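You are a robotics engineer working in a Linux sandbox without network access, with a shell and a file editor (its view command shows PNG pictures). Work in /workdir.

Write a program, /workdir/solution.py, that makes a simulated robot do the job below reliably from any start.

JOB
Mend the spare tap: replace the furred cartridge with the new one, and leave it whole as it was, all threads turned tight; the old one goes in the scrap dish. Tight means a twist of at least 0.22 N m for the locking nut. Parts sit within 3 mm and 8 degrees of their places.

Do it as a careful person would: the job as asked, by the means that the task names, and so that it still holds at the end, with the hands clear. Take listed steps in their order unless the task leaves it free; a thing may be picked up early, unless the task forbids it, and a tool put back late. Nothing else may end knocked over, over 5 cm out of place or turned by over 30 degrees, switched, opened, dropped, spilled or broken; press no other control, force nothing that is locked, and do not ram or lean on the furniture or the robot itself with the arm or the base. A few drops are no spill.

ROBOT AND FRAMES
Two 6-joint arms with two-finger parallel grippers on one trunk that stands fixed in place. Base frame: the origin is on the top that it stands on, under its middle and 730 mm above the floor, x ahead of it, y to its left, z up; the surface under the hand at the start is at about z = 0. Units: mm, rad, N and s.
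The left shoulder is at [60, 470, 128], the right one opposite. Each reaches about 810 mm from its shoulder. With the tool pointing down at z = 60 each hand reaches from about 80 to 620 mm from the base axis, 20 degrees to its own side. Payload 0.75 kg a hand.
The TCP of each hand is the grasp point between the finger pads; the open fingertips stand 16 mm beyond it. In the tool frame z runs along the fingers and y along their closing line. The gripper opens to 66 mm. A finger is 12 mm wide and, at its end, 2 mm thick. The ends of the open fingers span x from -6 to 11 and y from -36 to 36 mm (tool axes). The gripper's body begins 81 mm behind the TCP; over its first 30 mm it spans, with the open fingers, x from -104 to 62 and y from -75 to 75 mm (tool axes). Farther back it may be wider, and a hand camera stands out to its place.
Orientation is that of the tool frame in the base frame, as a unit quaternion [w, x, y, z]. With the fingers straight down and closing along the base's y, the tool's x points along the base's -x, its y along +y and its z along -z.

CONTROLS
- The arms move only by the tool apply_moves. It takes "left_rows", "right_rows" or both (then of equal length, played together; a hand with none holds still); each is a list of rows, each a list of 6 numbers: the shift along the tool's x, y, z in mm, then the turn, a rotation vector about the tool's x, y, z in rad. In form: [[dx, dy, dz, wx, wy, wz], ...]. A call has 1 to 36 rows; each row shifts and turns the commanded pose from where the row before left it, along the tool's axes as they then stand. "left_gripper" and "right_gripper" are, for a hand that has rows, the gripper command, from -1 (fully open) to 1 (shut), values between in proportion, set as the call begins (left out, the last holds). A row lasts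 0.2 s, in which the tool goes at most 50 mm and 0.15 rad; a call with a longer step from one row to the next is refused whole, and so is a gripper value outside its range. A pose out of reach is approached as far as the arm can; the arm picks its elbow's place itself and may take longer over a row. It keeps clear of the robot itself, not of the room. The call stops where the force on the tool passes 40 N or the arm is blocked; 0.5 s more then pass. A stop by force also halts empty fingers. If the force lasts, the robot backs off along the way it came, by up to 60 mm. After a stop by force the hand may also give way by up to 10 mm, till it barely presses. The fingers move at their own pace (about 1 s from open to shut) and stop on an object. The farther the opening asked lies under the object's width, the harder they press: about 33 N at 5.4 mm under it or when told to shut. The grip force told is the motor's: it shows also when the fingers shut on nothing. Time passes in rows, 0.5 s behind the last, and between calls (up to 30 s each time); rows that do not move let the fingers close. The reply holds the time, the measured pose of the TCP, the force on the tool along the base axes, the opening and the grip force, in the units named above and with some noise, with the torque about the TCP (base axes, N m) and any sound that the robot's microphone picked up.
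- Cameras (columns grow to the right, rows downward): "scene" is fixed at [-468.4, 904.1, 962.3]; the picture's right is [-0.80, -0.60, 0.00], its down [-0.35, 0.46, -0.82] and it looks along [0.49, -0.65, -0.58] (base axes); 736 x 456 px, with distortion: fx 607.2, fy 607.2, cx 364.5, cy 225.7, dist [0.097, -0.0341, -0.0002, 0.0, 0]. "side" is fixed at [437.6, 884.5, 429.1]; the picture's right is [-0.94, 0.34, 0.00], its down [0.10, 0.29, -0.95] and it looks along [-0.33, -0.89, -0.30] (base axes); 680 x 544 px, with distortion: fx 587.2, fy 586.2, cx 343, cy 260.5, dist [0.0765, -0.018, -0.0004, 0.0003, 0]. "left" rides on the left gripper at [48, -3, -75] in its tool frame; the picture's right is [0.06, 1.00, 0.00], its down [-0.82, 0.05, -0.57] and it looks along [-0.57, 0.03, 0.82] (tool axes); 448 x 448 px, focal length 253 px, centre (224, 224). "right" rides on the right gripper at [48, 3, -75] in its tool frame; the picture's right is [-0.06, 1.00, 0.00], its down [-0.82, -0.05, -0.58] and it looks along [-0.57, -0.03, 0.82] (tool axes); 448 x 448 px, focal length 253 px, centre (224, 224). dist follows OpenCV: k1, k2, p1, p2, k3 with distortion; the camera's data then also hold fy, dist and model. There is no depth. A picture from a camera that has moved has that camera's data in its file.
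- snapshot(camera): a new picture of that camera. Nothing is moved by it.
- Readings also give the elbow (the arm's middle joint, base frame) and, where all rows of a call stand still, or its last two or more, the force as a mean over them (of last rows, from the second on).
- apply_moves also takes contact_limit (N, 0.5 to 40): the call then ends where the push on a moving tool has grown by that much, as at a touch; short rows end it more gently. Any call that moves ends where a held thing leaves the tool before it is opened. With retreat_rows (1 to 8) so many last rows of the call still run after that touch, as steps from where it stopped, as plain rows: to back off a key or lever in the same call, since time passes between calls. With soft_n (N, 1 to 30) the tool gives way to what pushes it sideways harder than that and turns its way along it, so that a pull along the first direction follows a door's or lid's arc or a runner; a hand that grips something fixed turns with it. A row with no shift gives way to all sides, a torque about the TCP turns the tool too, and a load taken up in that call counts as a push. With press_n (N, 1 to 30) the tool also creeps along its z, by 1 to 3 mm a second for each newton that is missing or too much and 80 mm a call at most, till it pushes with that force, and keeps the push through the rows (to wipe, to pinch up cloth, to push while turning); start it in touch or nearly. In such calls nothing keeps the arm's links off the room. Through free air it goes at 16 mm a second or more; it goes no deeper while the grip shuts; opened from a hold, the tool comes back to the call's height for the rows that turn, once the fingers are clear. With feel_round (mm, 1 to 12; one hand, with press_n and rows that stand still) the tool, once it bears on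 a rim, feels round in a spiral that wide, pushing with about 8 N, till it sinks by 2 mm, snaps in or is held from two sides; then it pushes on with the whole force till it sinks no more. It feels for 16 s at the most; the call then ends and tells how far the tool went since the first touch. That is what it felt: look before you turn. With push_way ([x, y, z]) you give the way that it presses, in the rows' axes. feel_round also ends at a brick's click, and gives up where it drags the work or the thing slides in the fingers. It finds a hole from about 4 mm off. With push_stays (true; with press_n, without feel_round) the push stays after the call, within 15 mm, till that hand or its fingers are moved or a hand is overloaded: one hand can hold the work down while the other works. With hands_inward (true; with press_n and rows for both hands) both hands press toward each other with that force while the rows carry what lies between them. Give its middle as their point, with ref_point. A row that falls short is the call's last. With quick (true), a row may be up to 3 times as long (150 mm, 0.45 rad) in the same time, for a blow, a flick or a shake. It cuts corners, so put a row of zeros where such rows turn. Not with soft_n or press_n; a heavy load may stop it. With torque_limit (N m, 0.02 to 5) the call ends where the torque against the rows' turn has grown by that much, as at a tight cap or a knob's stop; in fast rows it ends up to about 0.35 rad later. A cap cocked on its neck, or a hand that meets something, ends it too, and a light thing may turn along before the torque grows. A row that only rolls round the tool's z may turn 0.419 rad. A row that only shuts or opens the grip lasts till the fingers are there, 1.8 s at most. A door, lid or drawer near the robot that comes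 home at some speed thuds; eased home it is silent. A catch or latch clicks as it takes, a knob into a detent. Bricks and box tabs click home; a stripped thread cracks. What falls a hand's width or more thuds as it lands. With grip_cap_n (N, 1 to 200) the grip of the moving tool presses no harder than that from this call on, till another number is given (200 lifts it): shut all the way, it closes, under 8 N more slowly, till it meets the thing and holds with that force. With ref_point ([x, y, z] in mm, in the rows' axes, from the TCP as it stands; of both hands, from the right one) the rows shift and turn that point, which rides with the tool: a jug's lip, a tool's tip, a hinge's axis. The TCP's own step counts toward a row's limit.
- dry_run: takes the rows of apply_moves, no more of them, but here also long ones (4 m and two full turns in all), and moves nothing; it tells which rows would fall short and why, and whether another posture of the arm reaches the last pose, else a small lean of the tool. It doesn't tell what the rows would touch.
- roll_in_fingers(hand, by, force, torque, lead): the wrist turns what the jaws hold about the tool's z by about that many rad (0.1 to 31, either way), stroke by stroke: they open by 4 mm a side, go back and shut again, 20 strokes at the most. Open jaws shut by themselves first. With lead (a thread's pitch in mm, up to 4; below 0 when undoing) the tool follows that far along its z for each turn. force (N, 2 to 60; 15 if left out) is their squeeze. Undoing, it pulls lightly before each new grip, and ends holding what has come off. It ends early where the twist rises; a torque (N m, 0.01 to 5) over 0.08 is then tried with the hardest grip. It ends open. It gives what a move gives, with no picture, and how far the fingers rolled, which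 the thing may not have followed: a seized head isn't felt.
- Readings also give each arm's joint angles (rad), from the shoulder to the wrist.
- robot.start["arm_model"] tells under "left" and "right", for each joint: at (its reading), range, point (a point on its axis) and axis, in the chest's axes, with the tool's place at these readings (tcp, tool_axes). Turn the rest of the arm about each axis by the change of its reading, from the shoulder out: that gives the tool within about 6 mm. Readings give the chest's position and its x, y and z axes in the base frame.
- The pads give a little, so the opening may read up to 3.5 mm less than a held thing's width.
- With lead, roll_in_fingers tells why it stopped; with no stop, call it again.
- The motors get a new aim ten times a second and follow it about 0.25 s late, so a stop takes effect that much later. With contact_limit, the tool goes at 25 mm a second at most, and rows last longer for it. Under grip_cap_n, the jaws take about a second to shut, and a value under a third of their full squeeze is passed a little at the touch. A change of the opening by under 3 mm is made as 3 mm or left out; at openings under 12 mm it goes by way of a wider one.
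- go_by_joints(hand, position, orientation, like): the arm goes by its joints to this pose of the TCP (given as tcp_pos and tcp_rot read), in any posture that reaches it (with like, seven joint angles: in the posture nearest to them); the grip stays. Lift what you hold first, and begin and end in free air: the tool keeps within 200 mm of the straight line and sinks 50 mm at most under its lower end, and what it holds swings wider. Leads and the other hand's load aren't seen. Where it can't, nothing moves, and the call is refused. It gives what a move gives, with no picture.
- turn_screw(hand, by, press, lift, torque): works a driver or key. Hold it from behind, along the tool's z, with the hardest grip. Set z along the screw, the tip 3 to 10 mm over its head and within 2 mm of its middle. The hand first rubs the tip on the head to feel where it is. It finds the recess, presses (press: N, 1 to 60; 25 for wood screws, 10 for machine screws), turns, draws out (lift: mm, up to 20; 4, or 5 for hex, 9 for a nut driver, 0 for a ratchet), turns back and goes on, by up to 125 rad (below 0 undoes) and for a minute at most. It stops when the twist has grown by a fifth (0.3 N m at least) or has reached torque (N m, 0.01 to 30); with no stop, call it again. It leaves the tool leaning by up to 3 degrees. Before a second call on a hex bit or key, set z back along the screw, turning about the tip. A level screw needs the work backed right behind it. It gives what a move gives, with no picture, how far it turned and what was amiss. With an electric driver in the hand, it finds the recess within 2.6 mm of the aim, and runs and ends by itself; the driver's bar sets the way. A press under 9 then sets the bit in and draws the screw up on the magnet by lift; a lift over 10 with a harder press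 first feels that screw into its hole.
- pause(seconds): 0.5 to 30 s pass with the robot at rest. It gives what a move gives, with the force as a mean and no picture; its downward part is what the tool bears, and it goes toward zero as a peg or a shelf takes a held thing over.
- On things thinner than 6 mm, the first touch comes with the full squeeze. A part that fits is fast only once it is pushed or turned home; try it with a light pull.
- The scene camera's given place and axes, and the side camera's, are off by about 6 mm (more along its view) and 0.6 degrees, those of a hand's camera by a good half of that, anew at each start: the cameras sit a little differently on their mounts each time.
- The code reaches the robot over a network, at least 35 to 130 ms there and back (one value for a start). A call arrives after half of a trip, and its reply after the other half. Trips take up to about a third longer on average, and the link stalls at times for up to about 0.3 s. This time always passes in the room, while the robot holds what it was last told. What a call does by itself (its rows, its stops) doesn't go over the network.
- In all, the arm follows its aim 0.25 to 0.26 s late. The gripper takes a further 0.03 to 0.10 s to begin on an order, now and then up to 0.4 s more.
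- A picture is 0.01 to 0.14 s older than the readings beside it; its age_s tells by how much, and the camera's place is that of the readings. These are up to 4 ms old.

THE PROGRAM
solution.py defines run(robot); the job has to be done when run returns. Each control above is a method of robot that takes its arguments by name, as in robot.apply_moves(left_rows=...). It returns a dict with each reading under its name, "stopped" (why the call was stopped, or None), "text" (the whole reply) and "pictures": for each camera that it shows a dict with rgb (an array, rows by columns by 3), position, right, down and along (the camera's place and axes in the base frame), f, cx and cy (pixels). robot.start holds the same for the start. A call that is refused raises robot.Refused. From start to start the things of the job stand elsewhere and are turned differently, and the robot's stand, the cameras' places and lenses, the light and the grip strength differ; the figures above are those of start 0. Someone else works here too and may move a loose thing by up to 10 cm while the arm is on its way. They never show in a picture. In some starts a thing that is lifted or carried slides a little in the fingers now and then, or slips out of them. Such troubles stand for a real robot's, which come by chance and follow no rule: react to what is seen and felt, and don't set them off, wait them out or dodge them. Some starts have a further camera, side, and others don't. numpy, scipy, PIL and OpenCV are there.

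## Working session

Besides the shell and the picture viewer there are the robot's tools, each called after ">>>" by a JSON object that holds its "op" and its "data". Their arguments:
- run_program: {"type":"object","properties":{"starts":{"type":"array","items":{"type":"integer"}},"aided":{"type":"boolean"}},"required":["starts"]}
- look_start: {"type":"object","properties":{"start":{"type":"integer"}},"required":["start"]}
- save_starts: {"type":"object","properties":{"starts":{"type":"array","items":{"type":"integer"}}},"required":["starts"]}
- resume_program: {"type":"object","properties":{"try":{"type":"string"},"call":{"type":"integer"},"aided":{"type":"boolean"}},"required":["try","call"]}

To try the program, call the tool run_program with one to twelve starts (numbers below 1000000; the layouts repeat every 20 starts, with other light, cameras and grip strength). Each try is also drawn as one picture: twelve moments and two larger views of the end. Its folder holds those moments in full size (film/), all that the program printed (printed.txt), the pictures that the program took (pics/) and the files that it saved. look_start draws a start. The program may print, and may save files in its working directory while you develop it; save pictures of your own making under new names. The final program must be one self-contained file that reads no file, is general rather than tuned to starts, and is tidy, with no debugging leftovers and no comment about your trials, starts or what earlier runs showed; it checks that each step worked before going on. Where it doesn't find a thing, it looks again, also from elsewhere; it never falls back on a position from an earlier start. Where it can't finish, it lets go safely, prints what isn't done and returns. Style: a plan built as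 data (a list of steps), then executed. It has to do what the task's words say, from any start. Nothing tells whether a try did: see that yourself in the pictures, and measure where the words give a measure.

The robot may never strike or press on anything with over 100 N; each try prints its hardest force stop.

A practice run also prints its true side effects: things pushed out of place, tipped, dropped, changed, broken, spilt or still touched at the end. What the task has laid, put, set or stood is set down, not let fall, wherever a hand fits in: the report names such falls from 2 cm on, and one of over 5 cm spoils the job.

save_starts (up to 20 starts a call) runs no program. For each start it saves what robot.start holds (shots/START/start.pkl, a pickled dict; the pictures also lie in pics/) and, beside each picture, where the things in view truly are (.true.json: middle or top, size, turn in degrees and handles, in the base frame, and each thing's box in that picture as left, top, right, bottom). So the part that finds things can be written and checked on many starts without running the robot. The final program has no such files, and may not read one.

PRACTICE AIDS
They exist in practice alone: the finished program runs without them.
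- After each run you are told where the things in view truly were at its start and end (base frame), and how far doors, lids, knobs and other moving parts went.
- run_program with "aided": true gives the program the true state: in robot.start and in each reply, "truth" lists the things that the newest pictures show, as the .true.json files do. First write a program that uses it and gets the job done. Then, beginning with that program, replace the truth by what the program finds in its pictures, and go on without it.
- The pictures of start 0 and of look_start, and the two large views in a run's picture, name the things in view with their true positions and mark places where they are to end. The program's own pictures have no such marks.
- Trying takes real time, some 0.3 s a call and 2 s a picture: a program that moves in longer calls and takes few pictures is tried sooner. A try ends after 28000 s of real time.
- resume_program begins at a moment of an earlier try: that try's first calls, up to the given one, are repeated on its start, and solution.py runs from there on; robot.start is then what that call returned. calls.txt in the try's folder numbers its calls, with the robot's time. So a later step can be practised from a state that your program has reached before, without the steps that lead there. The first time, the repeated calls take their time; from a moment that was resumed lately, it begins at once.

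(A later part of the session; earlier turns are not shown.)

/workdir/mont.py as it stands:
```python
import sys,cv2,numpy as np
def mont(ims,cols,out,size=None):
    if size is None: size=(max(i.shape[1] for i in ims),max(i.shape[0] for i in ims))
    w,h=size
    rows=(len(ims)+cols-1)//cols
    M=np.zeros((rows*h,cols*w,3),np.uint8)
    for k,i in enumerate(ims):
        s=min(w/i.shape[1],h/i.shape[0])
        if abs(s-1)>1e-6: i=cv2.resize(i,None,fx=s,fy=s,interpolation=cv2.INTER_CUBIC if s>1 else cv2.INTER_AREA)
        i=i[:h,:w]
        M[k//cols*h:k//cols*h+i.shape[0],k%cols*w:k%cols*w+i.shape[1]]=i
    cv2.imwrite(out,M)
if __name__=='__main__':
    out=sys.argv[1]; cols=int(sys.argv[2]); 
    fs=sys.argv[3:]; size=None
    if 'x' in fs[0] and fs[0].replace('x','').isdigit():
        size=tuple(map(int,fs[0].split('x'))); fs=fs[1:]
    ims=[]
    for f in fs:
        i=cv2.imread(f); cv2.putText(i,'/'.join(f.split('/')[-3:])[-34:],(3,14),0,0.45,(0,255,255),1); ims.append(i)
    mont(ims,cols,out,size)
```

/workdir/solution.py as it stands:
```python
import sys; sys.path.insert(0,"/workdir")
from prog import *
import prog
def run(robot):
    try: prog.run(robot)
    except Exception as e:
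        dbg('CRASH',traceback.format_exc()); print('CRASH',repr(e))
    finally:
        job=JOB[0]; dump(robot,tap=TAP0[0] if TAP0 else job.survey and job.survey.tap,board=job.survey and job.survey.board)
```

```bash
cd /workdir && cat build.py ed.py t_full.py dev.py t_drop.py off.py
```

```text
import sys,glob,re
src=''.join(open(f).read() for f in sorted(glob.glob('/workdir/src/[a-y]_*.py')))
mode=sys.argv[1] if len(sys.argv)>1 else 'dev'
if mode=='final':
    out=''.join(l for l in src.splitlines(True) if not l.rstrip().endswith('#D'))
    open('/workdir/solution.py','w').write(out.rstrip()+'\n')
else:
    head='import sys; sys.path.insert(0,"/workdir")\nfrom dev import *\n'
    open('/workdir/prog.py','w').write(head+src)
    tail=open(sys.argv[2]).read() if len(sys.argv)>2 else ''
    open('/workdir/solution.py','w').write('import sys; sys.path.insert(0,"/workdir")\nfrom prog import *\nimport prog\n'+tail)
def sub(f,a,b,n=1):
    s=open(f).read(); assert s.count(a)==n,(f,a,s.count(a)); open(f,'w').write(s.replace(a,b))
def cut(f,a,b,new=''):
    s=open(f).read(); i=s.index(a); j=s.index(b,i); open(f,'w').write(s[:i]+new+s[j:])
A,B,C,D_,E_,F,G,H=['/workdir/src/'+n+'.py' for n in('a_base','b_arm','c_survey','d_parts','e_sight','f_bench','g_job','h_plan')]
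def run(robot):
    try: prog.run(robot)
    except Exception as e:
        dbg('CRASH',traceback.format_exc()); print('CRASH',repr(e))
    finally:
        job=JOB[0]; dump(robot,tap=TAP0[0] if TAP0 else job.survey and job.survey.tap,board=job.survey and job.survey.board)
import pickle, traceback, numpy as np, cv2
np.set_printoptions(precision=1,suppress=True,linewidth=250)
_f=[None]; LOG=[]; LAST={}; JOB=[]; _tag=['']; T0=[]
NAMES={'lever':"tap lever",'dome':"dome cover",'nut':"locking nut",'old cartridge':"furred cartridge",'new cartridge':"new cartridge"}
def TAG(t): _tag[0]=t
def dbg(*a):
    if _f[0] is None: _f[0]=open('dbg.txt','w')
    print(*a,file=_f[0],flush=True)
def things(T):
    if T is None: return {}
    return {t['name']:t for t in (T if isinstance(T,list) else T['things']) if 'centre' in t}
def log_shot(sh,reply):
    sh.truth=things(reply.get('truth')); LAST.update(sh.truth); sh.index=len(LOG); sh.tag=_tag[0]
    a=sh.arm
    if not T0 and 'dome cover' in sh.truth: T0.append(np.array(sh.truth['dome cover']['centre'])*[1,1,0])
    LOG.append(dict(tag=sh.tag,hand=a.name,rgb=sh.rgb,q=sh.q,f=sh.f,c=sh.centre,gap=sh.gap,truth=sh.truth,errors=a.errors.copy(),time=a.time,held=getattr(a.held,'name',None),call=a.robot._n-1))
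TAP0=[]
def rz(a): return np.array([[np.cos(a),-np.sin(a),0],[np.sin(a),np.cos(a),0],[0,0,1]])
def log_pose(sight,part,score,pose):
    sh=sight.shot; t=sh.truth.get(NAMES[part.name]); msg=''
    if t is not None and T0 and JOB and pose is not None:
        if not TAP0: TAP0.append(JOB[0].survey.tap.copy())
        tap=TAP0[0]; R=rz(np.radians(t['yaw']+90)); c=np.array(t['centre'],float); c[2]=t['foot_top_z'][0]
        if part.name=='lever': c-=R[:,1]*33.5
        if 'cart' in part.name: c+=R[:,0]*.8
        c=rz(tap[2])@(c-T0[0])+[tap[0],tap[1],0]; R=rz(tap[2])@R; M=pose[1]@R.T
        msg=f"err {pose[0]-c} yaw {np.degrees(np.arctan2(M[1,0],M[0,0])):.1f} tilt {np.degrees(np.arccos(min(1,pose[1][2,2]))):.1f}/{t['tilt']}"
    dbg('POSE',sh.index,sh.tag,'|',part.name,'%.2f'%score,None if pose is None else pose[0],msg)
def log_trouble(job,e):
    dbg('TROUBLE',e,[(f.name,f.lineno) for f in traceback.extract_tb(e.__traceback__)][1:],job.arms[0].robot._n-1)
def dump(robot,**k):
    st={n:v for n,v in robot.start.items() if n!='pictures'}
    pickle.dump(dict(start=st,log=LOG,steps=STEPS,**k),open('log.pkl','wb'))
STEPS=[]
def log_step(a,postures,aims,way,learn):
    STEPS.append(dict(hand=a.name,t=a.time,q0=postures[0],goal=postures[-1],aim=aims[-1],way=way.copy(),q=a.q.copy(),lag=a.lag.copy(),learn=learn,n=len(aims),held=getattr(a.held,'name',None),bias=a.bias.copy(),prev=postures[-2]))
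from itertools import islice
def test(robot):
    job=Job(robot); JOB.append(job)
    for step in PLAN[:3]:
        if not carry_out(job,*step): return
    rng=np.random.default_rng(int(abs(robot.start['left_tcp_pos'][0])*10))
    for name in ('new cartridge','lever','dome','nut','old cartridge'):
        part=job.parts[name]
        try:
            if part.where=='tap': part.foot,part.R=job.on_axis(part.foot[2]),rot_z(job.survey.tap[2])
            arm,grip,*_=job.route(part,'board' if name[:3]!='new' else 'tap')
            job.pick(arm,part,grip)
            if name[:3]=='new':
                p=arm.p+[rng.uniform(0,50),rng.uniform(-20,10),-arm.p[2]+110]; R=expm(rot_z(rng.uniform(0,7))[:,0]*.4)@arm.R
            elif rng.random()<.5:
                p=arm.p+rot_z(rng.uniform(-1,2))[:,0]*rng.uniform(18,35); R=arm.R
            else:
                p=job.on_axis(arm.p[2]+10)+[rng.uniform(30,100),np.sign(arm.shoulder[1])*rng.uniform(70,200),0]
                for _ in range(30):
                    R=expm(rot_z(rng.uniform(0,7))[:,0]*rng.uniform(.5,.9))@arm.R
                    if arm.ease(p,R)>.3: break
            arm.go(p,R,5); arm.held=None; arm.open_to(66); part.where='lost'
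            job.rise(arm,20)
            for shot in islice(job.views(p),3): shot.tag=LOG[-1]['tag']='fell '+name
            t=LAST.get(NAMES[name]); dbg('FELL',t); print(name[:3],t['centre'],t['tilt'],end='; ')
            c=np.array(t['centre'],float)
            if norm((c-job.on_axis(0))[:2])<330:
                for shot in islice(job.views(c),3): LOG[-1]['tag']='over '+name
                arm=job.active
                for R in grips(ALL_ROUND,0)+grips(ALL_ROUND,25):
                    p=c-R[:,2]*55
                    if job.room(arm,p,R,job.obstacles(part))>.5:
                        job.travel(arm,p,R,3); TAG('close '+name); arm.look(); job.rise(arm,25); break
        except Trouble as e:
            print('trouble',name,str(e)[:40]); log_trouble(job,e)
            try: job.recover()
            except Trouble: pass
            if part.where=='tap': return
def run(robot):
    try: test(robot)
    except Exception as e:
        dbg('CRASH',traceback.format_exc()); print('CRASH',repr(e))
    finally:
        job=JOB[0]; dump(robot,tap=TAP0[0] if TAP0 else job.survey and job.survey.tap,board=job.survey and job.survey.board,dish=job.dish)
import sys; sys.path.insert(0,'/workdir')
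import dev; dev._f[0]=open('/tmp/dbg.txt','w')
from prog import *
import prog, glob, time
from mont import mont
class Fake: pass
def load(run):
    D=pickle.load(open(glob.glob('/workdir/runs/'+run+'/log.pkl')[0],'rb'))
    r=Fake(); r.start=D['start']; arms={n:Arm(r,n) for n in('left','right')}; shots=[]
    for i,e in enumerate(D['log']):
        s=Shot(arms[e['hand']],e['rgb'],e['f'],e['c'],e['q'],e['gap']); s.truth=e['truth']; s.tag=e['tag']; s.index=i; s.e=e; shots.append(s)
        arms[e['hand']].errors=e['errors']
    return arms,shots,D
def resurvey(arms,shots):
    for a in arms.values(): a.errors=np.zeros(15)
    ov=[s for s in shots if s.tag=='overview']
    tap=find_rectangle(ov,PLATE,-1); board=find_rectangle(ov,BOARD,1); S=Survey(tap,board)
    for a in sorted(arms.values(),key=lambda a:norm(a.shoulder[:2]-tap[:2])):
        for s in shots:
            if s.arm is a and s.tag in('overview','survey'): S.add(s)
    return S
def free_cam(S,v):
    c0=v['shot'].camera()
    def cam(x): return Camera(c0.p+x[:3],expm(x[3:])@c0.R,c0.f,c0.centre)
    def m(x):
        c=cam(x); r=[edge_misses(c,S.tap,S.board,v['edges'])]; w=[np.full(len(r[0]),.1)]
        if v['dots'] is not None: r.append((c.project(placed(S.tap,LEVER_DOTS+LEVER_SEAT*UP))-v['dots']).ravel()); w.append(np.full(4,1.))
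        return np.concatenate(r),np.concatenate(w)
    x=np.zeros(6)
    for sc in(2,.7,.3): x=robust_fit(m,x,np.zeros(6),np.array([5,5,5,.03,.03,.03]),sc)
    return x,cam(x),m(x)[0]
```

```bash
cd /workdir && cat show2.py; ls runs | tail -30; ls runs/024_start52 runs/024_start52/pics | head -60
```

```text
import sys,pickle,cv2,glob,re,numpy as np
from mont import mont
# show2.py 'runglob' 'tag regex' cols crop scale [max]
cols=int(sys.argv[3]); crop=eval(sys.argv[4]); sc=float(sys.argv[5]); ims=[]
for run in sorted(glob.glob('runs/'+sys.argv[1])):
    try: D=pickle.load(open(run+'/log.pkl','rb'))['log']
    except Exception: continue
    for i,e in enumerate(D):
        if re.search(sys.argv[2],e['tag']):
            im=cv2.resize(e['rgb'][crop[2]:crop[3],crop[0]:crop[1],::-1].copy(),None,fx=sc,fy=sc,interpolation=cv2.INTER_CUBIC)
            cv2.putText(im,f"{run[5:].replace('_start','/')} {i} {e['tag']}",(3,14),0,0.45,(0,255,255),1); ims.append(im)
mont(ims[:int(sys.argv[6]) if len(sys.argv)>6 else 99],cols,'v/a.png')
022_start42
022_start43
022_start44
022_start45
022_start46
022_start47
022_start48
022_start49
022_start50
022_start51
023_start52
023_start53
023_start54
023_start55
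023_start56
023_start57
023_start58
023_start59
023_start60
023_start61
023_start62
023_start63
024_start52
024_start53
024_start55
024_start56
024_start58
024_start59
024_start61
024_start63
runs/024_start52:
calls.txt
dbg.txt
film
film.png
log.pkl
pics
printed.txt
solution.py

runs/024_start52/pics:
000_left.json
000_left.png
000_right.json
000_right.png
000_scene.json
000_scene.png
000_side.json
000_side.png
007_left.json
007_left.png
009_left.json
009_left.png
012_left.json
012_left.png
014_left.json
014_left.png
017_left.json
017_left.png
019_left.json
019_left.png
022_left.json
022_left.png
024_left.json
024_left.png
027_left.json
027_left.png
031_right.json
031_right.png
034_right.json
034_right.png
036_right.json
036_right.png
039_right.json
039_right.png
042_right.json
042_right.png
044_right.json
044_right.png
047_right.json
047_right.png
051_right.json
051_right.png
055_right.json
055_right.png
060_right.json
060_right.png
064_right.json
064_right.png
076_right.json
```

```bash
cd /workdir && python3 build.py final && python3 -c "import solution" && grep -n "dbg\|TAG\|log_\|#D" solution.py | head; wc -l solution.py
```

```text
1409 solution.py
```

>>> {"op": "run_program", "data": {"starts": [64,65,66,67,68,69,70,71,72,73,74,75]}}

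```text
start 64: the program ran to its end; ended at 639 s after 321 calls; force stops 0; side effects: none; picture: runs/025_start64/film.png
truly, at the start (base frame, mm): new cartridge middle [124.0, -80.0, 46.0], turned -90.0 degrees; dome cover middle [145.0, 45.0, 140.0], turned -90.0 degrees; tap lever middle [145.0, 79.0, 173.0], turned -90.0 degrees; scrap dish top [145.0, -175.0, 19.0], turned -90.0 degrees; tap body middle [145.0, 71.0, 73.0], turned -90.0 degrees; spare tap leaflet middle [467.0, 207.0, 133.0], turned -92.0 degrees; scrap dish middle [145.0, -175.0, 26.0], turned -90.0 degrees; tap board middle [195.0, 55.0, 8.0], turned -90.0 degrees
truly, at the end (base frame, mm): new cartridge middle [143.0, 46.0, 142.0], turned -90.0 degrees; dome cover middle [145.0, 45.0, 140.0], turned -90.0 degrees; tap lever middle [145.0, 79.0, 173.0], turned -90.0 degrees; furred cartridge middle [144.0, -172.0, 50.0], turned -84.0 degrees; scrap dish top [145.0, -175.0, 19.0], turned -90.0 degrees; spare tap leaflet middle [467.0, 207.0, 133.0], turned -92.0 degrees; scrap dish middle [145.0, -175.0, 26.0], turned -90.0 degrees; tap body middle [145.0, 71.0, 73.0], turned -90.0 degrees
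Trying to put the old cartridge in the scrap dish: stopped in row 8 (right hand): the held thing left the tool; the commanded pose is now the measured one.
The tap is mended.

start 65: the program ran to its end; ended at 625 s after 310 calls; force stops 0; side effects: none; picture: runs/025_start65/film.png
truly, at the start (base frame, mm): new cartridge middle [236.0, -99.0, 46.0], turned 166.0 degrees; dome cover middle [195.0, 45.0, 140.0], turned -90.0 degrees; tap lever middle [195.0, 79.0, 173.0], turned -90.0 degrees; scrap dish top [195.0, -175.0, 19.0], turned -90.0 degrees; tap body middle [195.0, 71.0, 73.0], turned -90.0 degrees; scrap dish middle [195.0, -175.0, 26.0], turned -90.0 degrees; tap board middle [245.0, 55.0, 8.0], turned -90.0 degrees; spare tap leaflet middle [519.0, 245.0, 133.0], turned -91.0 degrees
truly, at the end (base frame, mm): new cartridge middle [194.0, 45.0, 142.0], turned -90.0 degrees; dome cover middle [195.0, 45.0, 140.0], turned -90.0 degrees; tap lever middle [195.0, 78.0, 173.0], turned -90.0 degrees; furred cartridge middle [196.0, -176.0, 50.0], turned -93.0 degrees; scrap dish top [195.0, -175.0, 19.0], turned -90.0 degrees; spare tap leaflet middle [519.0, 245.0, 133.0], turned -91.0 degrees; scrap dish middle [195.0, -175.0, 26.0], turned -90.0 degrees; tap body middle [195.0, 71.0, 73.0], turned -90.0 degrees; tap board middle [245.0, 55.0, 8.0], turned -90.0 degrees
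The tap is mended.

start 66: the program ran to its end; ended at 660 s after 325 calls; force stops 0; side effects: none; picture: runs/025_start66/film.png
truly, at the start (base frame, mm): new cartridge middle [206.0, -95.0, 46.0], turned 179.0 degrees; dome cover middle [145.0, 45.0, 140.0], turned -90.0 degrees; tap lever middle [145.0, 79.0, 173.0], turned -90.0 degrees; scrap dish top [145.0, -175.0, 19.0], turned -90.0 degrees; tap body middle [145.0, 71.0, 73.0], turned -90.0 degrees; tap board middle [195.0, 55.0, 8.0], turned -90.0 degrees; scrap dish middle [145.0, -175.0, 26.0], turned -90.0 degrees; spare tap leaflet middle [451.0, 267.0, 133.0], turned -90.0 degrees
truly, at the end (base frame, mm): new cartridge middle [144.0, 46.0, 142.0], turned -90.0 degrees; dome cover middle [145.0, 45.0, 140.0], turned -90.0 degrees; tap lever middle [145.0, 79.0, 173.0], turned -90.0 degrees; furred cartridge middle [143.0, -173.0, 50.0], turned -90.0 degrees; scrap dish top [145.0, -175.0, 19.0], turned -90.0 degrees; spare tap leaflet middle [451.0, 267.0, 133.0], turned -90.0 degrees; scrap dish middle [145.0, -175.0, 26.0], turned -90.0 degrees
Trying to screw the locking nut on tight: the nut is not where it was.
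The tap is mended.

start 67: the program ran to its end; ended at 653 s after 318 calls; force stops 0; side effects: none; picture: runs/025_start67/film.png
truly, at the start (base frame, mm): new cartridge middle [140.0, -74.0, 46.0], turned 160.0 degrees; dome cover middle [195.0, 45.0, 140.0], turned -90.0 degrees; tap lever middle [195.0, 79.0, 173.0], turned -90.0 degrees; scrap dish top [195.0, -175.0, 19.0], turned -90.0 degrees; tap body middle [195.0, 71.0, 73.0], turned -90.0 degrees; scrap dish middle [195.0, -175.0, 26.0], turned -90.0 degrees; tap board middle [245.0, 55.0, 8.0], turned -90.0 degrees; spare tap leaflet middle [524.0, 318.0, 133.0], turned -88.0 degrees
truly, at the end (base frame, mm): new cartridge middle [194.0, 45.0, 142.0], turned -93.0 degrees; dome cover middle [195.0, 45.0, 140.0], turned -89.0 degrees; tap lever middle [195.0, 79.0, 173.0], turned -90.0 degrees; furred cartridge middle [193.0, -174.0, 50.0], turned -90.0 degrees; scrap dish top [195.0, -175.0, 19.0], turned -90.0 degrees; spare tap leaflet middle [524.0, 318.0, 133.0], turned -88.0 degrees; scrap dish middle [195.0, -175.0, 26.0], turned -90.0 degrees; tap body middle [195.0, 71.0, 73.0], turned -90.0 degrees
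The tap is mended.

start 68: the program ran to its end; ended at 658 s after 328 calls; force stops 0; side effects: none; picture: runs/025_start68/film.png
truly, at the start (base frame, mm): new cartridge middle [178.0, -86.0, 46.0], turned 124.0 degrees; dome cover middle [145.0, 45.0, 140.0], turned -90.0 degrees; tap lever middle [145.0, 79.0, 173.0], turned -90.0 degrees; scrap dish top [145.0, -175.0, 19.0], turned -90.0 degrees; tap body middle [145.0, 71.0, 73.0], turned -90.0 degrees; tap board middle [195.0, 55.0, 8.0], turned -90.0 degrees; spare tap leaflet middle [478.0, 219.0, 133.0], turned -90.0 degrees; scrap dish middle [145.0, -175.0, 26.0], turned -90.0 degrees
truly, at the end (base frame, mm): new cartridge middle [144.0, 46.0, 142.0], turned -89.0 degrees; dome cover middle [145.0, 45.0, 140.0], turned -90.0 degrees; tap lever middle [145.0, 79.0, 173.0], turned -90.0 degrees; furred cartridge middle [145.0, -177.0, 50.0], turned -80.0 degrees; scrap dish top [145.0, -175.0, 19.0], turned -90.0 degrees; spare tap leaflet middle [478.0, 219.0, 133.0], turned -90.0 degrees; scrap dish middle [145.0, -175.0, 26.0], turned -90.0 degrees
Trying to fit the new cartridge: the rib of the new cartridge is not to be seen.
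The tap is mended.

start 69: the program ran to its end; ended at 598 s after 289 calls; force stops 0; side effects: none; picture: runs/025_start69/film.png
truly, at the start (base frame, mm): new cartridge middle [149.0, -172.0, 46.0], turned 40.0 degrees; dome cover middle [195.0, 45.0, 140.0], turned -90.0 degrees; tap lever middle [195.0, 79.0, 173.0], turned -90.0 degrees; scrap dish top [257.0, -115.0, 19.0], turned 177.0 degrees; tap body middle [195.0, 71.0, 73.0], turned -90.0 degrees; scrap dish middle [257.0, -115.0, 26.0], turned 177.0 degrees; tap board middle [245.0, 55.0, 8.0], turned -90.0 degrees; spare tap leaflet middle [509.0, 230.0, 133.0], turned -87.0 degrees
truly, at the end (base frame, mm): new cartridge middle [193.0, 45.0, 142.0], turned -91.0 degrees; dome cover middle [195.0, 45.0, 140.0], turned -90.0 degrees; tap lever middle [196.0, 78.0, 173.0], turned -91.0 degrees; furred cartridge middle [258.0, -116.0, 50.0], turned -90.0 degrees; scrap dish top [257.0, -115.0, 19.0], turned 177.0 degrees; spare tap leaflet middle [509.0, 230.0, 133.0], turned -87.0 degrees; scrap dish middle [257.0, -115.0, 26.0], turned 177.0 degrees; tap body middle [195.0, 71.0, 73.0], turned -90.0 degrees; tap board middle [245.0, 55.0, 8.0], turned -90.0 degrees
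The tap is mended.

start 70: the program ran to its end; ended at 221 s after 95 calls; force stops 0; side effects: none; picture: runs/025_start70/film.png
truly, at the start (base frame, mm): new cartridge middle [290.0, -80.0, 46.0], turned 173.0 degrees; dome cover middle [195.0, -55.0, 140.0], turned -90.0 degrees; tap lever middle [195.0, -21.0, 173.0], turned -90.0 degrees; scrap dish top [160.0, -279.0, 19.0], turned -64.0 degrees; scrap dish middle [160.0, -279.0, 26.0], turned -64.0 degrees; tap body middle [195.0, -29.0, 73.0], turned -90.0 degrees; tap board middle [245.0, -45.0, 8.0], turned -90.0 degrees
truly, at the end (base frame, mm): new cartridge middle [290.0, -80.0, 46.0], turned 173.0 degrees; dome cover middle [195.0, -55.0, 140.0], turned -90.0 degrees; tap lever middle [195.0, -21.0, 173.0], turned -90.0 degrees; scrap dish top [160.0, -279.0, 19.0], turned -64.0 degrees; scrap dish middle [160.0, -279.0, 26.0], turned -64.0 degrees; spare tap leaflet middle [513.0, 141.0, 133.0], turned -86.0 degrees; tap body middle [195.0, -29.0, 73.0], turned -90.0 degrees
Trying to find the new cartridge: a pose is out of reach.
Trying to find the new cartridge: a pose is out of reach.
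Trying to find the new cartridge: a pose is out of reach.
Trying to find the new cartridge: a pose is out of reach.
Trying to find the new cartridge: a pose is out of reach.
Not done: find the new cartridge; take the lever off; take the dome off; unscrew the locking nut; put the old cartridge in the scrap dish; fit the new cartridge; screw the locking nut on tight; press the dome on; press the lever on.

start 71: the program ran to its end; ended at 264 s after 117 calls; force stops 0; side effects: none; picture: runs/025_start71/film.png
truly, at the start (base frame, mm): new cartridge middle [237.0, -22.0, 46.0], turned -95.0 degrees; dome cover middle [145.0, 45.0, 140.0], turned -90.0 degrees; tap lever middle [145.0, 79.0, 173.0], turned -90.0 degrees; scrap dish top [138.0, -146.0, 19.0], turned -84.0 degrees; tap body middle [145.0, 71.0, 73.0], turned -90.0 degrees; spare tap leaflet middle [437.0, 267.0, 133.0], turned -89.0 degrees; tap board middle [195.0, 55.0, 8.0], turned -90.0 degrees; scrap dish middle [138.0, -146.0, 26.0], turned -84.0 degrees
truly, at the end (base frame, mm): new cartridge middle [237.0, -22.0, 46.0], turned -95.0 degrees; dome cover middle [145.0, 45.0, 140.0], turned -90.0 degrees; tap lever middle [145.0, 79.0, 173.0], turned -90.0 degrees; scrap dish top [138.0, -146.0, 19.0], turned -84.0 degrees; spare tap leaflet middle [437.0, 267.0, 133.0], turned -89.0 degrees; scrap dish middle [138.0, -146.0, 26.0], turned -84.0 degrees
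Trying to find the new cartridge: a pose is out of reach.
Trying to find the new cartridge: a pose is out of reach.
Trying to find the new cartridge: a pose is out of reach.
Trying to find the new cartridge: a pose is out of reach.
Trying to find the new cartridge: a pose is out of reach.
Not done: find the new cartridge; take the lever off; take the dome off; unscrew the locking nut; put the old cartridge in the scrap dish; fit the new cartridge; screw the locking nut on tight; press the dome on; press the lever on.

start 72: the program ran to its end; ended at 449 s after 224 calls; force stops 8, the hardest at 51 N; side effects: tap body was pushed out of place; tap body is still touched; picture: runs/025_start72/film.png
truly, at the start (base frame, mm): new cartridge middle [147.0, -86.0, 46.0], turned -174.0 degrees; dome cover middle [195.0, 45.0, 140.0], turned -90.0 degrees; tap lever middle [195.0, 79.0, 173.0], turned -90.0 degrees; scrap dish top [195.0, -175.0, 19.0], turned -90.0 degrees; tap body middle [195.0, 71.0, 73.0], turned -90.0 degrees; scrap dish middle [195.0, -175.0, 26.0], turned -90.0 degrees; tap board middle [245.0, 55.0, 8.0], turned -90.0 degrees; spare tap leaflet middle [495.0, 334.0, 133.0], turned -93.0 degrees
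truly, at the end (base frame, mm): new cartridge middle [146.0, -84.0, 46.0], turned -174.0 degrees; locking nut middle [229.0, 267.0, 29.0], turned 14.0 degrees; dome cover middle [153.0, 227.0, 36.0], turned -90.0 degrees; tap lever middle [304.0, 202.0, 27.0], turned -90.0 degrees; furred cartridge middle [312.0, -22.0, 60.0], turned -116.0 degrees; scrap dish top [195.0, -173.0, 19.0], turned -90.0 degrees; tap body middle [277.0, 33.0, 73.0], turned -114.0 degrees; tap board middle [245.0, 57.0, 8.0], turned -90.0 degrees; scrap dish middle [195.0, -173.0, 26.0], turned -90.0 degrees; spare tap leaflet middle [495.0, 334.0, 133.0], turned -93.0 degrees
Trying to put the old cartridge in the scrap dish: stopped in row 5 (right hand): the held thing left the tool; the commanded pose is now the measured one.
Trying to put the old cartridge in the scrap dish: stopped in row 11 (right hand): the force on the tool passed its limit at 40 N (the readings are from after the stop); the commanded pose is now the measured one.
Trying to put the old cartridge in the scrap dish: stopped in row 4 (right hand): the force on the tool passed its limit at 40 N (the readings are from after the stop); the commanded pose is now the measured one.
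Trying to put the old cartridge in the scrap dish: stopped in row 3 (right hand): the force on the tool passed its limit at 43 N (the readings are from after the stop); the commanded pose is now the measured one.
Trying to put the old cartridge in the scrap dish: stopped in row 3 (right hand): the force on the tool passed its limit at 40 N (the readings are from after the stop); the commanded pose is now the measured one.
Trying to take the hands away: stopped in row 3 (right hand): the force on the tool passed its limit at 40 N (the readings are from after the stop); the commanded pose is now the measured one.
Trying to take the hands away: stopped in row 3 (right hand): the force on the tool passed its limit at 51 N (the readings are from after the stop); the commanded pose is now the measured one.
Trying to take the hands away: stopped in row 3 (right hand): the force on the tool passed its limit at 43 N (the readings are from after the stop); the commanded pose is now the measured one.
Trying to take the hands away: stopped in row 3 (right hand): the force on the tool passed its limit at 40 N (the readings are from after the stop); the commanded pose is now the measured one.
Trying to take the hands away: the old cartridge is not where it was.
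Not done: put the old cartridge in the scrap dish; fit the new cartridge; screw the locking nut on tight; press the dome on; press the lever on.

start 73: the program ran to its end; ended at 605 s after 306 calls; force stops 0; side effects: none; picture: runs/025_start73/film.png
truly, at the start (base frame, mm): new cartridge middle [180.0, -89.0, 46.0], turned -110.0 degrees; dome cover middle [145.0, 45.0, 140.0], turned -90.0 degrees; tap lever middle [145.0, 79.0, 173.0], turned -90.0 degrees; scrap dish top [145.0, -175.0, 19.0], turned -90.0 degrees; tap body middle [145.0, 71.0, 73.0], turned -90.0 degrees; spare tap leaflet middle [461.0, 219.0, 133.0], turned -95.0 degrees; tap board middle [195.0, 55.0, 8.0], turned -90.0 degrees; scrap dish middle [145.0, -175.0, 26.0], turned -90.0 degrees
truly, at the end (base frame, mm): new cartridge middle [143.0, 45.0, 142.0], turned -90.0 degrees; locking nut middle [145.0, 45.0, 137.0], turned 91.0 degrees; dome cover middle [145.0, 45.0, 140.0], turned -90.0 degrees; tap lever middle [100.0, 269.0, 27.0], turned -68.0 degrees; furred cartridge middle [143.0, -172.0, 50.0], turned -93.0 degrees; scrap dish top [145.0, -175.0, 19.0], turned -90.0 degrees; spare tap leaflet middle [461.0, 219.0, 133.0], turned -95.0 degrees; scrap dish middle [145.0, -175.0, 26.0], turned -90.0 degrees; tap body middle [145.0, 71.0, 73.0], turned -90.0 degrees
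Trying to take the lever off: stopped in row 8 (left hand): the held thing left the tool; the commanded pose is now the measured one.
Trying to take the lever off: the lever is not where it was.
Trying to screw the locking nut on tight: the nut is not where it was.
Trying to press the lever on: the lever is out of reach.
Trying to press the lever on: the lever is out of reach.
Trying to press the lever on: the lever is out of reach.
Trying to press the lever on: the lever is out of reach.
Trying to press the lever on: the lever is out of reach.
Not done: press the lever on.

start 74: the program ran to its end; ended at 606 s after 308 calls; force stops 0; side effects: none; picture: runs/025_start74/film.png
truly, at the start (base frame, mm): new cartridge middle [148.0, -91.0, 46.0], turned -5.0 degrees; dome cover middle [145.0, 45.0, 140.0], turned -90.0 degrees; tap lever middle [145.0, 79.0, 173.0], turned -90.0 degrees; scrap dish top [145.0, -175.0, 19.0], turned -90.0 degrees; tap body middle [145.0, 71.0, 73.0], turned -90.0 degrees; tap board middle [195.0, 55.0, 8.0], turned -90.0 degrees; scrap dish middle [145.0, -175.0, 26.0], turned -90.0 degrees; spare tap leaflet middle [449.0, 353.0, 133.0], turned -93.0 degrees
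truly, at the end (base frame, mm): new cartridge middle [144.0, 46.0, 142.0], turned -91.0 degrees; dome cover middle [145.0, 45.0, 140.0], turned -90.0 degrees; tap lever middle [145.0, 79.0, 173.0], turned -89.0 degrees; furred cartridge middle [145.0, -171.0, 50.0], turned -90.0 degrees; scrap dish top [145.0, -175.0, 19.0], turned -90.0 degrees; spare tap leaflet middle [449.0, 353.0, 133.0], turned -93.0 degrees; scrap dish middle [145.0, -175.0, 26.0], turned -90.0 degrees
The tap is mended.

start 75: the program ran to its end; ended at 779 s after 394 calls; force stops 0; side effects: none; picture: runs/025_start75/film.png
truly, at the start (base frame, mm): new cartridge middle [315.0, -86.0, 46.0], turned -66.0 degrees; dome cover middle [245.0, 45.0, 140.0], turned -90.0 degrees; tap lever middle [245.0, 79.0, 173.0], turned -90.0 degrees; scrap dish top [245.0, -175.0, 19.0], turned -90.0 degrees; tap body middle [245.0, 71.0, 73.0], turned -90.0 degrees; scrap dish middle [245.0, -175.0, 26.0], turned -90.0 degrees; tap board middle [295.0, 55.0, 8.0], turned -90.0 degrees; spare tap leaflet middle [572.0, 299.0, 133.0], turned -91.0 degrees
truly, at the end (base frame, mm): new cartridge middle [244.0, 45.0, 142.0], turned -91.0 degrees; dome cover middle [245.0, 45.0, 140.0], turned -89.0 degrees; tap lever middle [245.0, 79.0, 173.0], turned -90.0 degrees; furred cartridge middle [249.0, -175.0, 50.0], turned -90.0 degrees; scrap dish top [245.0, -175.0, 19.0], turned -90.0 degrees; spare tap leaflet middle [572.0, 299.0, 133.0], turned -91.0 degrees; scrap dish middle [245.0, -175.0, 26.0], turned -90.0 degrees; tap body middle [245.0, 71.0, 73.0], turned -90.0 degrees; tap board middle [295.0, 55.0, 8.0], turned -90.0 degrees
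Trying to fit the new cartridge: the rib of the new cartridge is not to be seen.
Trying to fit the new cartridge: the rib of the new cartridge is not to be seen.
The tap is mended.
```

View /workdir/runs/025_start72/film.png

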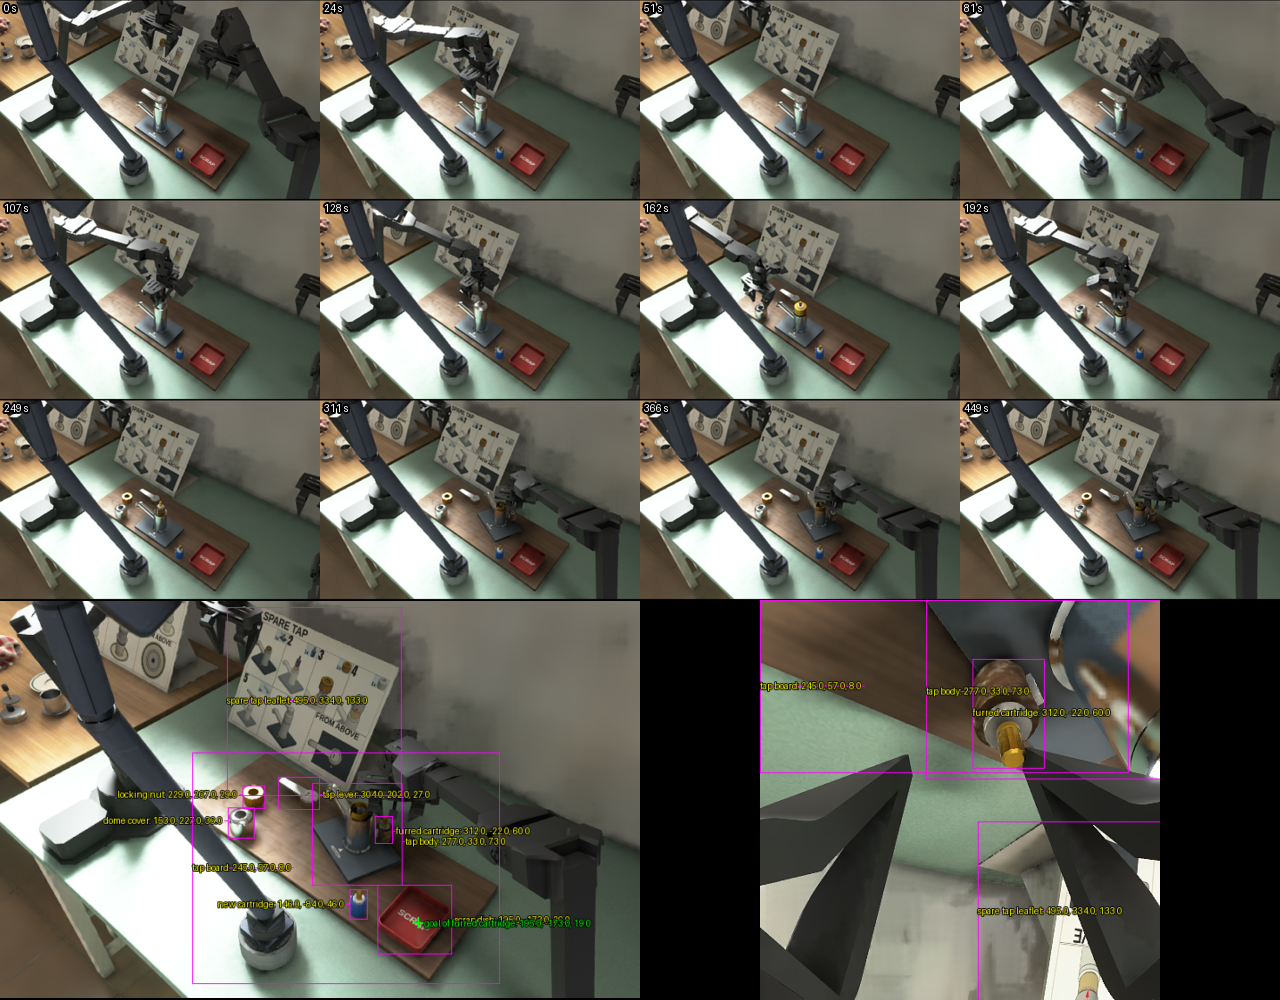

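```bash
cd /workdir; sed -n '135,175p' runs/025_start72/calls.txt | cut -c1-260
```

```text
135 289.5 s apply_moves
136 291.3 s apply_moves
137 292.7 s apply_moves
138 293.9 s apply_moves
139 294.9 s apply_moves
140 299.1 s apply_moves
141 301.5 s apply_moves
142 303.3 s apply_moves
143 304.9 s apply_moves
144 306.7 s apply_moves
145 309.3 s apply_moves
146 311.1 s apply_moves
147 312.9 s apply_moves
148 314.7 s apply_moves
149 316.5 s apply_moves
150 316.6 s snapshot
151 318.0 s apply_moves
152 318.8 s apply_moves
153 319.8 s apply_moves
154 324.2 s apply_moves
155 326.4 s apply_moves
156 328.0 s apply_moves
157 330.6 s apply_moves
158 332.4 s apply_moves
159 334.2 s apply_moves
160 336.0 s apply_moves
161 337.8 s apply_moves
162 337.9 s snapshot
163 339.5 s apply_moves
164 340.3 s apply_moves
165 341.4 s apply_moves
166 345.8 s apply_moves
167 348.2 s apply_moves
168 349.8 s apply_moves
169 352.5 s apply_moves
170 354.2 s apply_moves
171 355.4 s apply_moves
172 356.3 s apply_moves
173 357.3 s apply_moves
174 361.5 s apply_moves
175 363.4 s apply_moves
```

```bash
cd /workdir && cp solution.py old/final_025.py && python3 build.py dev t_full.py
```

```text
(no output)
```

>>> {"op": "run_program", "data": {"starts": [68,70,71,72,73,75], "aided": true}}

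```text
start 68: the program ran to its end; ended at 676 s after 342 calls; force stops 0; side effects: none; picture: runs/026_start68/film.png
truly, at the start (base frame, mm): new cartridge middle [178.0, -86.0, 46.0], turned 124.0 degrees; dome cover middle [145.0, 45.0, 140.0], turned -90.0 degrees; tap lever middle [145.0, 79.0, 173.0], turned -90.0 degrees; scrap dish top [145.0, -175.0, 19.0], turned -90.0 degrees; tap body middle [145.0, 71.0, 73.0], turned -90.0 degrees; tap board middle [195.0, 55.0, 8.0], turned -90.0 degrees; spare tap leaflet middle [478.0, 219.0, 133.0], turned -90.0 degrees; scrap dish middle [145.0, -175.0, 26.0], turned -90.0 degrees
truly, at the end (base frame, mm): new cartridge middle [144.0, 45.0, 142.0], turned -90.0 degrees; dome cover middle [145.0, 45.0, 140.0], turned -89.0 degrees; tap lever middle [145.0, 79.0, 173.0], turned -90.0 degrees; furred cartridge middle [146.0, -176.0, 50.0], turned -90.0 degrees; scrap dish top [145.0, -175.0, 19.0], turned -90.0 degrees; spare tap leaflet middle [478.0, 219.0, 133.0], turned -90.0 degrees; scrap dish middle [145.0, -175.0, 26.0], turned -90.0 degrees
Trying to fit the new cartridge: stopped in row 7 (right hand): the held thing left the tool; the commanded pose is now the measured one.
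Trying to fit the new cartridge: the rib of the new cartridge is not to be seen.
The tap is mended.

start 70: the program ran to its end; ended at 218 s after 93 calls; force stops 0; side effects: none; picture: runs/026_start70/film.png
truly, at the start (base frame, mm): new cartridge middle [290.0, -80.0, 46.0], turned 173.0 degrees; dome cover middle [195.0, -55.0, 140.0], turned -90.0 degrees; tap lever middle [195.0, -21.0, 173.0], turned -90.0 degrees; scrap dish top [160.0, -279.0, 19.0], turned -64.0 degrees; scrap dish middle [160.0, -279.0, 26.0], turned -64.0 degrees; tap body middle [195.0, -29.0, 73.0], turned -90.0 degrees; tap board middle [245.0, -45.0, 8.0], turned -90.0 degrees
truly, at the end (base frame, mm): new cartridge middle [290.0, -80.0, 46.0], turned 173.0 degrees; dome cover middle [195.0, -55.0, 140.0], turned -90.0 degrees; tap lever middle [195.0, -21.0, 173.0], turned -90.0 degrees; scrap dish top [160.0, -279.0, 19.0], turned -64.0 degrees; scrap dish middle [160.0, -279.0, 26.0], turned -64.0 degrees; spare tap leaflet middle [513.0, 141.0, 133.0], turned -86.0 degrees; tap body middle [195.0, -29.0, 73.0], turned -90.0 degrees
Trying to find the new cartridge: a pose is out of reach.
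Trying to find the new cartridge: a pose is out of reach.
Trying to find the new cartridge: a pose is out of reach.
Trying to find the new cartridge: a pose is out of reach.
Trying to find the new cartridge: a pose is out of reach.
Not done: find the new cartridge; take the lever off; take the dome off; unscrew the locking nut; put the old cartridge in the scrap dish; fit the new cartridge; screw the locking nut on tight; press the dome on; press the lever on.

start 71: the program ran to its end; ended at 263 s after 117 calls; force stops 0; side effects: none; picture: runs/026_start71/film.png
truly, at the start (base frame, mm): new cartridge middle [237.0, -22.0, 46.0], turned -95.0 degrees; dome cover middle [145.0, 45.0, 140.0], turned -90.0 degrees; tap lever middle [145.0, 79.0, 173.0], turned -90.0 degrees; scrap dish top [138.0, -146.0, 19.0], turned -84.0 degrees; tap body middle [145.0, 71.0, 73.0], turned -90.0 degrees; spare tap leaflet middle [437.0, 267.0, 133.0], turned -89.0 degrees; tap board middle [195.0, 55.0, 8.0], turned -90.0 degrees; scrap dish middle [138.0, -146.0, 26.0], turned -84.0 degrees
truly, at the end (base frame, mm): new cartridge middle [237.0, -22.0, 46.0], turned -95.0 degrees; dome cover middle [145.0, 45.0, 140.0], turned -90.0 degrees; tap lever middle [145.0, 79.0, 173.0], turned -90.0 degrees; scrap dish top [138.0, -146.0, 19.0], turned -84.0 degrees; spare tap leaflet middle [437.0, 267.0, 133.0], turned -89.0 degrees; scrap dish middle [138.0, -146.0, 26.0], turned -84.0 degrees
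Trying to find the new cartridge: a pose is out of reach.
Trying to find the new cartridge: a pose is out of reach.
Trying to find the new cartridge: a pose is out of reach.
Trying to find the new cartridge: a pose is out of reach.
Trying to find the new cartridge: a pose is out of reach.
Not done: find the new cartridge; take the lever off; take the dome off; unscrew the locking nut; put the old cartridge in the scrap dish; fit the new cartridge; screw the locking nut on tight; press the dome on; press the lever on.

start 72: the program ran to its end; ended at 684 s after 348 calls; force stops 0; side effects: none; picture: runs/026_start72/film.png
truly, at the start (base frame, mm): new cartridge middle [147.0, -86.0, 46.0], turned -174.0 degrees; dome cover middle [195.0, 45.0, 140.0], turned -90.0 degrees; tap lever middle [195.0, 79.0, 173.0], turned -90.0 degrees; scrap dish top [195.0, -175.0, 19.0], turned -90.0 degrees; tap body middle [195.0, 71.0, 73.0], turned -90.0 degrees; scrap dish middle [195.0, -175.0, 26.0], turned -90.0 degrees; tap board middle [245.0, 55.0, 8.0], turned -90.0 degrees; spare tap leaflet middle [495.0, 334.0, 133.0], turned -93.0 degrees
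truly, at the end (base frame, mm): new cartridge middle [194.0, 46.0, 142.0], turned -90.0 degrees; dome cover middle [195.0, 45.0, 140.0], turned -90.0 degrees; tap lever middle [195.0, 79.0, 173.0], turned -90.0 degrees; furred cartridge middle [197.0, -172.0, 50.0], turned -92.0 degrees; scrap dish top [195.0, -175.0, 19.0], turned -90.0 degrees; spare tap leaflet middle [495.0, 334.0, 133.0], turned -93.0 degrees; scrap dish middle [195.0, -175.0, 26.0], turned -90.0 degrees; tap body middle [195.0, 71.0, 73.0], turned -90.0 degrees
Trying to fit the new cartridge: the rib of the new cartridge is not to be seen.
Trying to fit the new cartridge: stopped in row 6 (right hand): the held thing left the tool; the commanded pose is now the measured one.
The tap is mended.

start 73: the program ran to its end; ended at 529 s after 216 calls; force stops 0; side effects: none; picture: runs/026_start73/film.png
truly, at the start (base frame, mm): new cartridge middle [180.0, -89.0, 46.0], turned -110.0 degrees; dome cover middle [145.0, 45.0, 140.0], turned -90.0 degrees; tap lever middle [145.0, 79.0, 173.0], turned -90.0 degrees; scrap dish top [145.0, -175.0, 19.0], turned -90.0 degrees; tap body middle [145.0, 71.0, 73.0], turned -90.0 degrees; spare tap leaflet middle [461.0, 219.0, 133.0], turned -95.0 degrees; tap board middle [195.0, 55.0, 8.0], turned -90.0 degrees; scrap dish middle [145.0, -175.0, 26.0], turned -90.0 degrees
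truly, at the end (base frame, mm): new cartridge middle [180.0, -89.0, 46.0], turned -110.0 degrees; dome cover middle [145.0, 45.0, 140.0], turned -90.0 degrees; tap lever middle [237.0, 155.0, 27.0], turned 120.0 degrees; furred cartridge middle [144.0, 45.0, 142.0], turned -90.0 degrees; scrap dish top [145.0, -175.0, 19.0], turned -90.0 degrees; spare tap leaflet middle [461.0, 219.0, 133.0], turned -95.0 degrees; scrap dish middle [145.0, -175.0, 26.0], turned -90.0 degrees; tap body middle [145.0, 71.0, 73.0], turned -90.0 degrees
Trying to take the lever off: stopped in row 10 (left hand): the held thing left the tool; the commanded pose is now the measured one.
Trying to take the lever off: the lever is not to be seen.
Trying to take the lever off: the lever is not to be seen.
Trying to take the lever off: the lever is not to be seen.
Trying to take the lever off: the lever is not to be seen.
Not done: take the lever off; take the dome off; unscrew the locking nut; put the old cartridge in the scrap dish; fit the new cartridge; screw the locking nut on tight; press the dome on; press the lever on.

start 75: the program ran to its end; ended at 606 s after 315 calls; force stops 0; side effects: none; picture: runs/026_start75/film.png
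truly, at the start (base frame, mm): new cartridge middle [315.0, -86.0, 46.0], turned -66.0 degrees; dome cover middle [245.0, 45.0, 140.0], turned -90.0 degrees; tap lever middle [245.0, 79.0, 173.0], turned -90.0 degrees; scrap dish top [245.0, -175.0, 19.0], turned -90.0 degrees; tap body middle [245.0, 71.0, 73.0], turned -90.0 degrees; scrap dish middle [245.0, -175.0, 26.0], turned -90.0 degrees; tap board middle [295.0, 55.0, 8.0], turned -90.0 degrees; spare tap leaflet middle [572.0, 299.0, 133.0], turned -91.0 degrees
truly, at the end (base frame, mm): new cartridge middle [243.0, 45.0, 142.0], turned -90.0 degrees; dome cover middle [245.0, 45.0, 140.0], turned -90.0 degrees; tap lever middle [244.0, 79.0, 173.0], turned -89.0 degrees; furred cartridge middle [246.0, -175.0, 50.0], turned -91.0 degrees; scrap dish top [245.0, -175.0, 19.0], turned -90.0 degrees; spare tap leaflet middle [572.0, 299.0, 133.0], turned -91.0 degrees; scrap dish middle [245.0, -175.0, 26.0], turned -90.0 degrees; tap body middle [245.0, 71.0, 73.0], turned -90.0 degrees; tap board middle [295.0, 55.0, 8.0], turned -90.0 degrees
Trying to screw the locking nut on tight: the nut is not where it was.
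The tap is mended.
```

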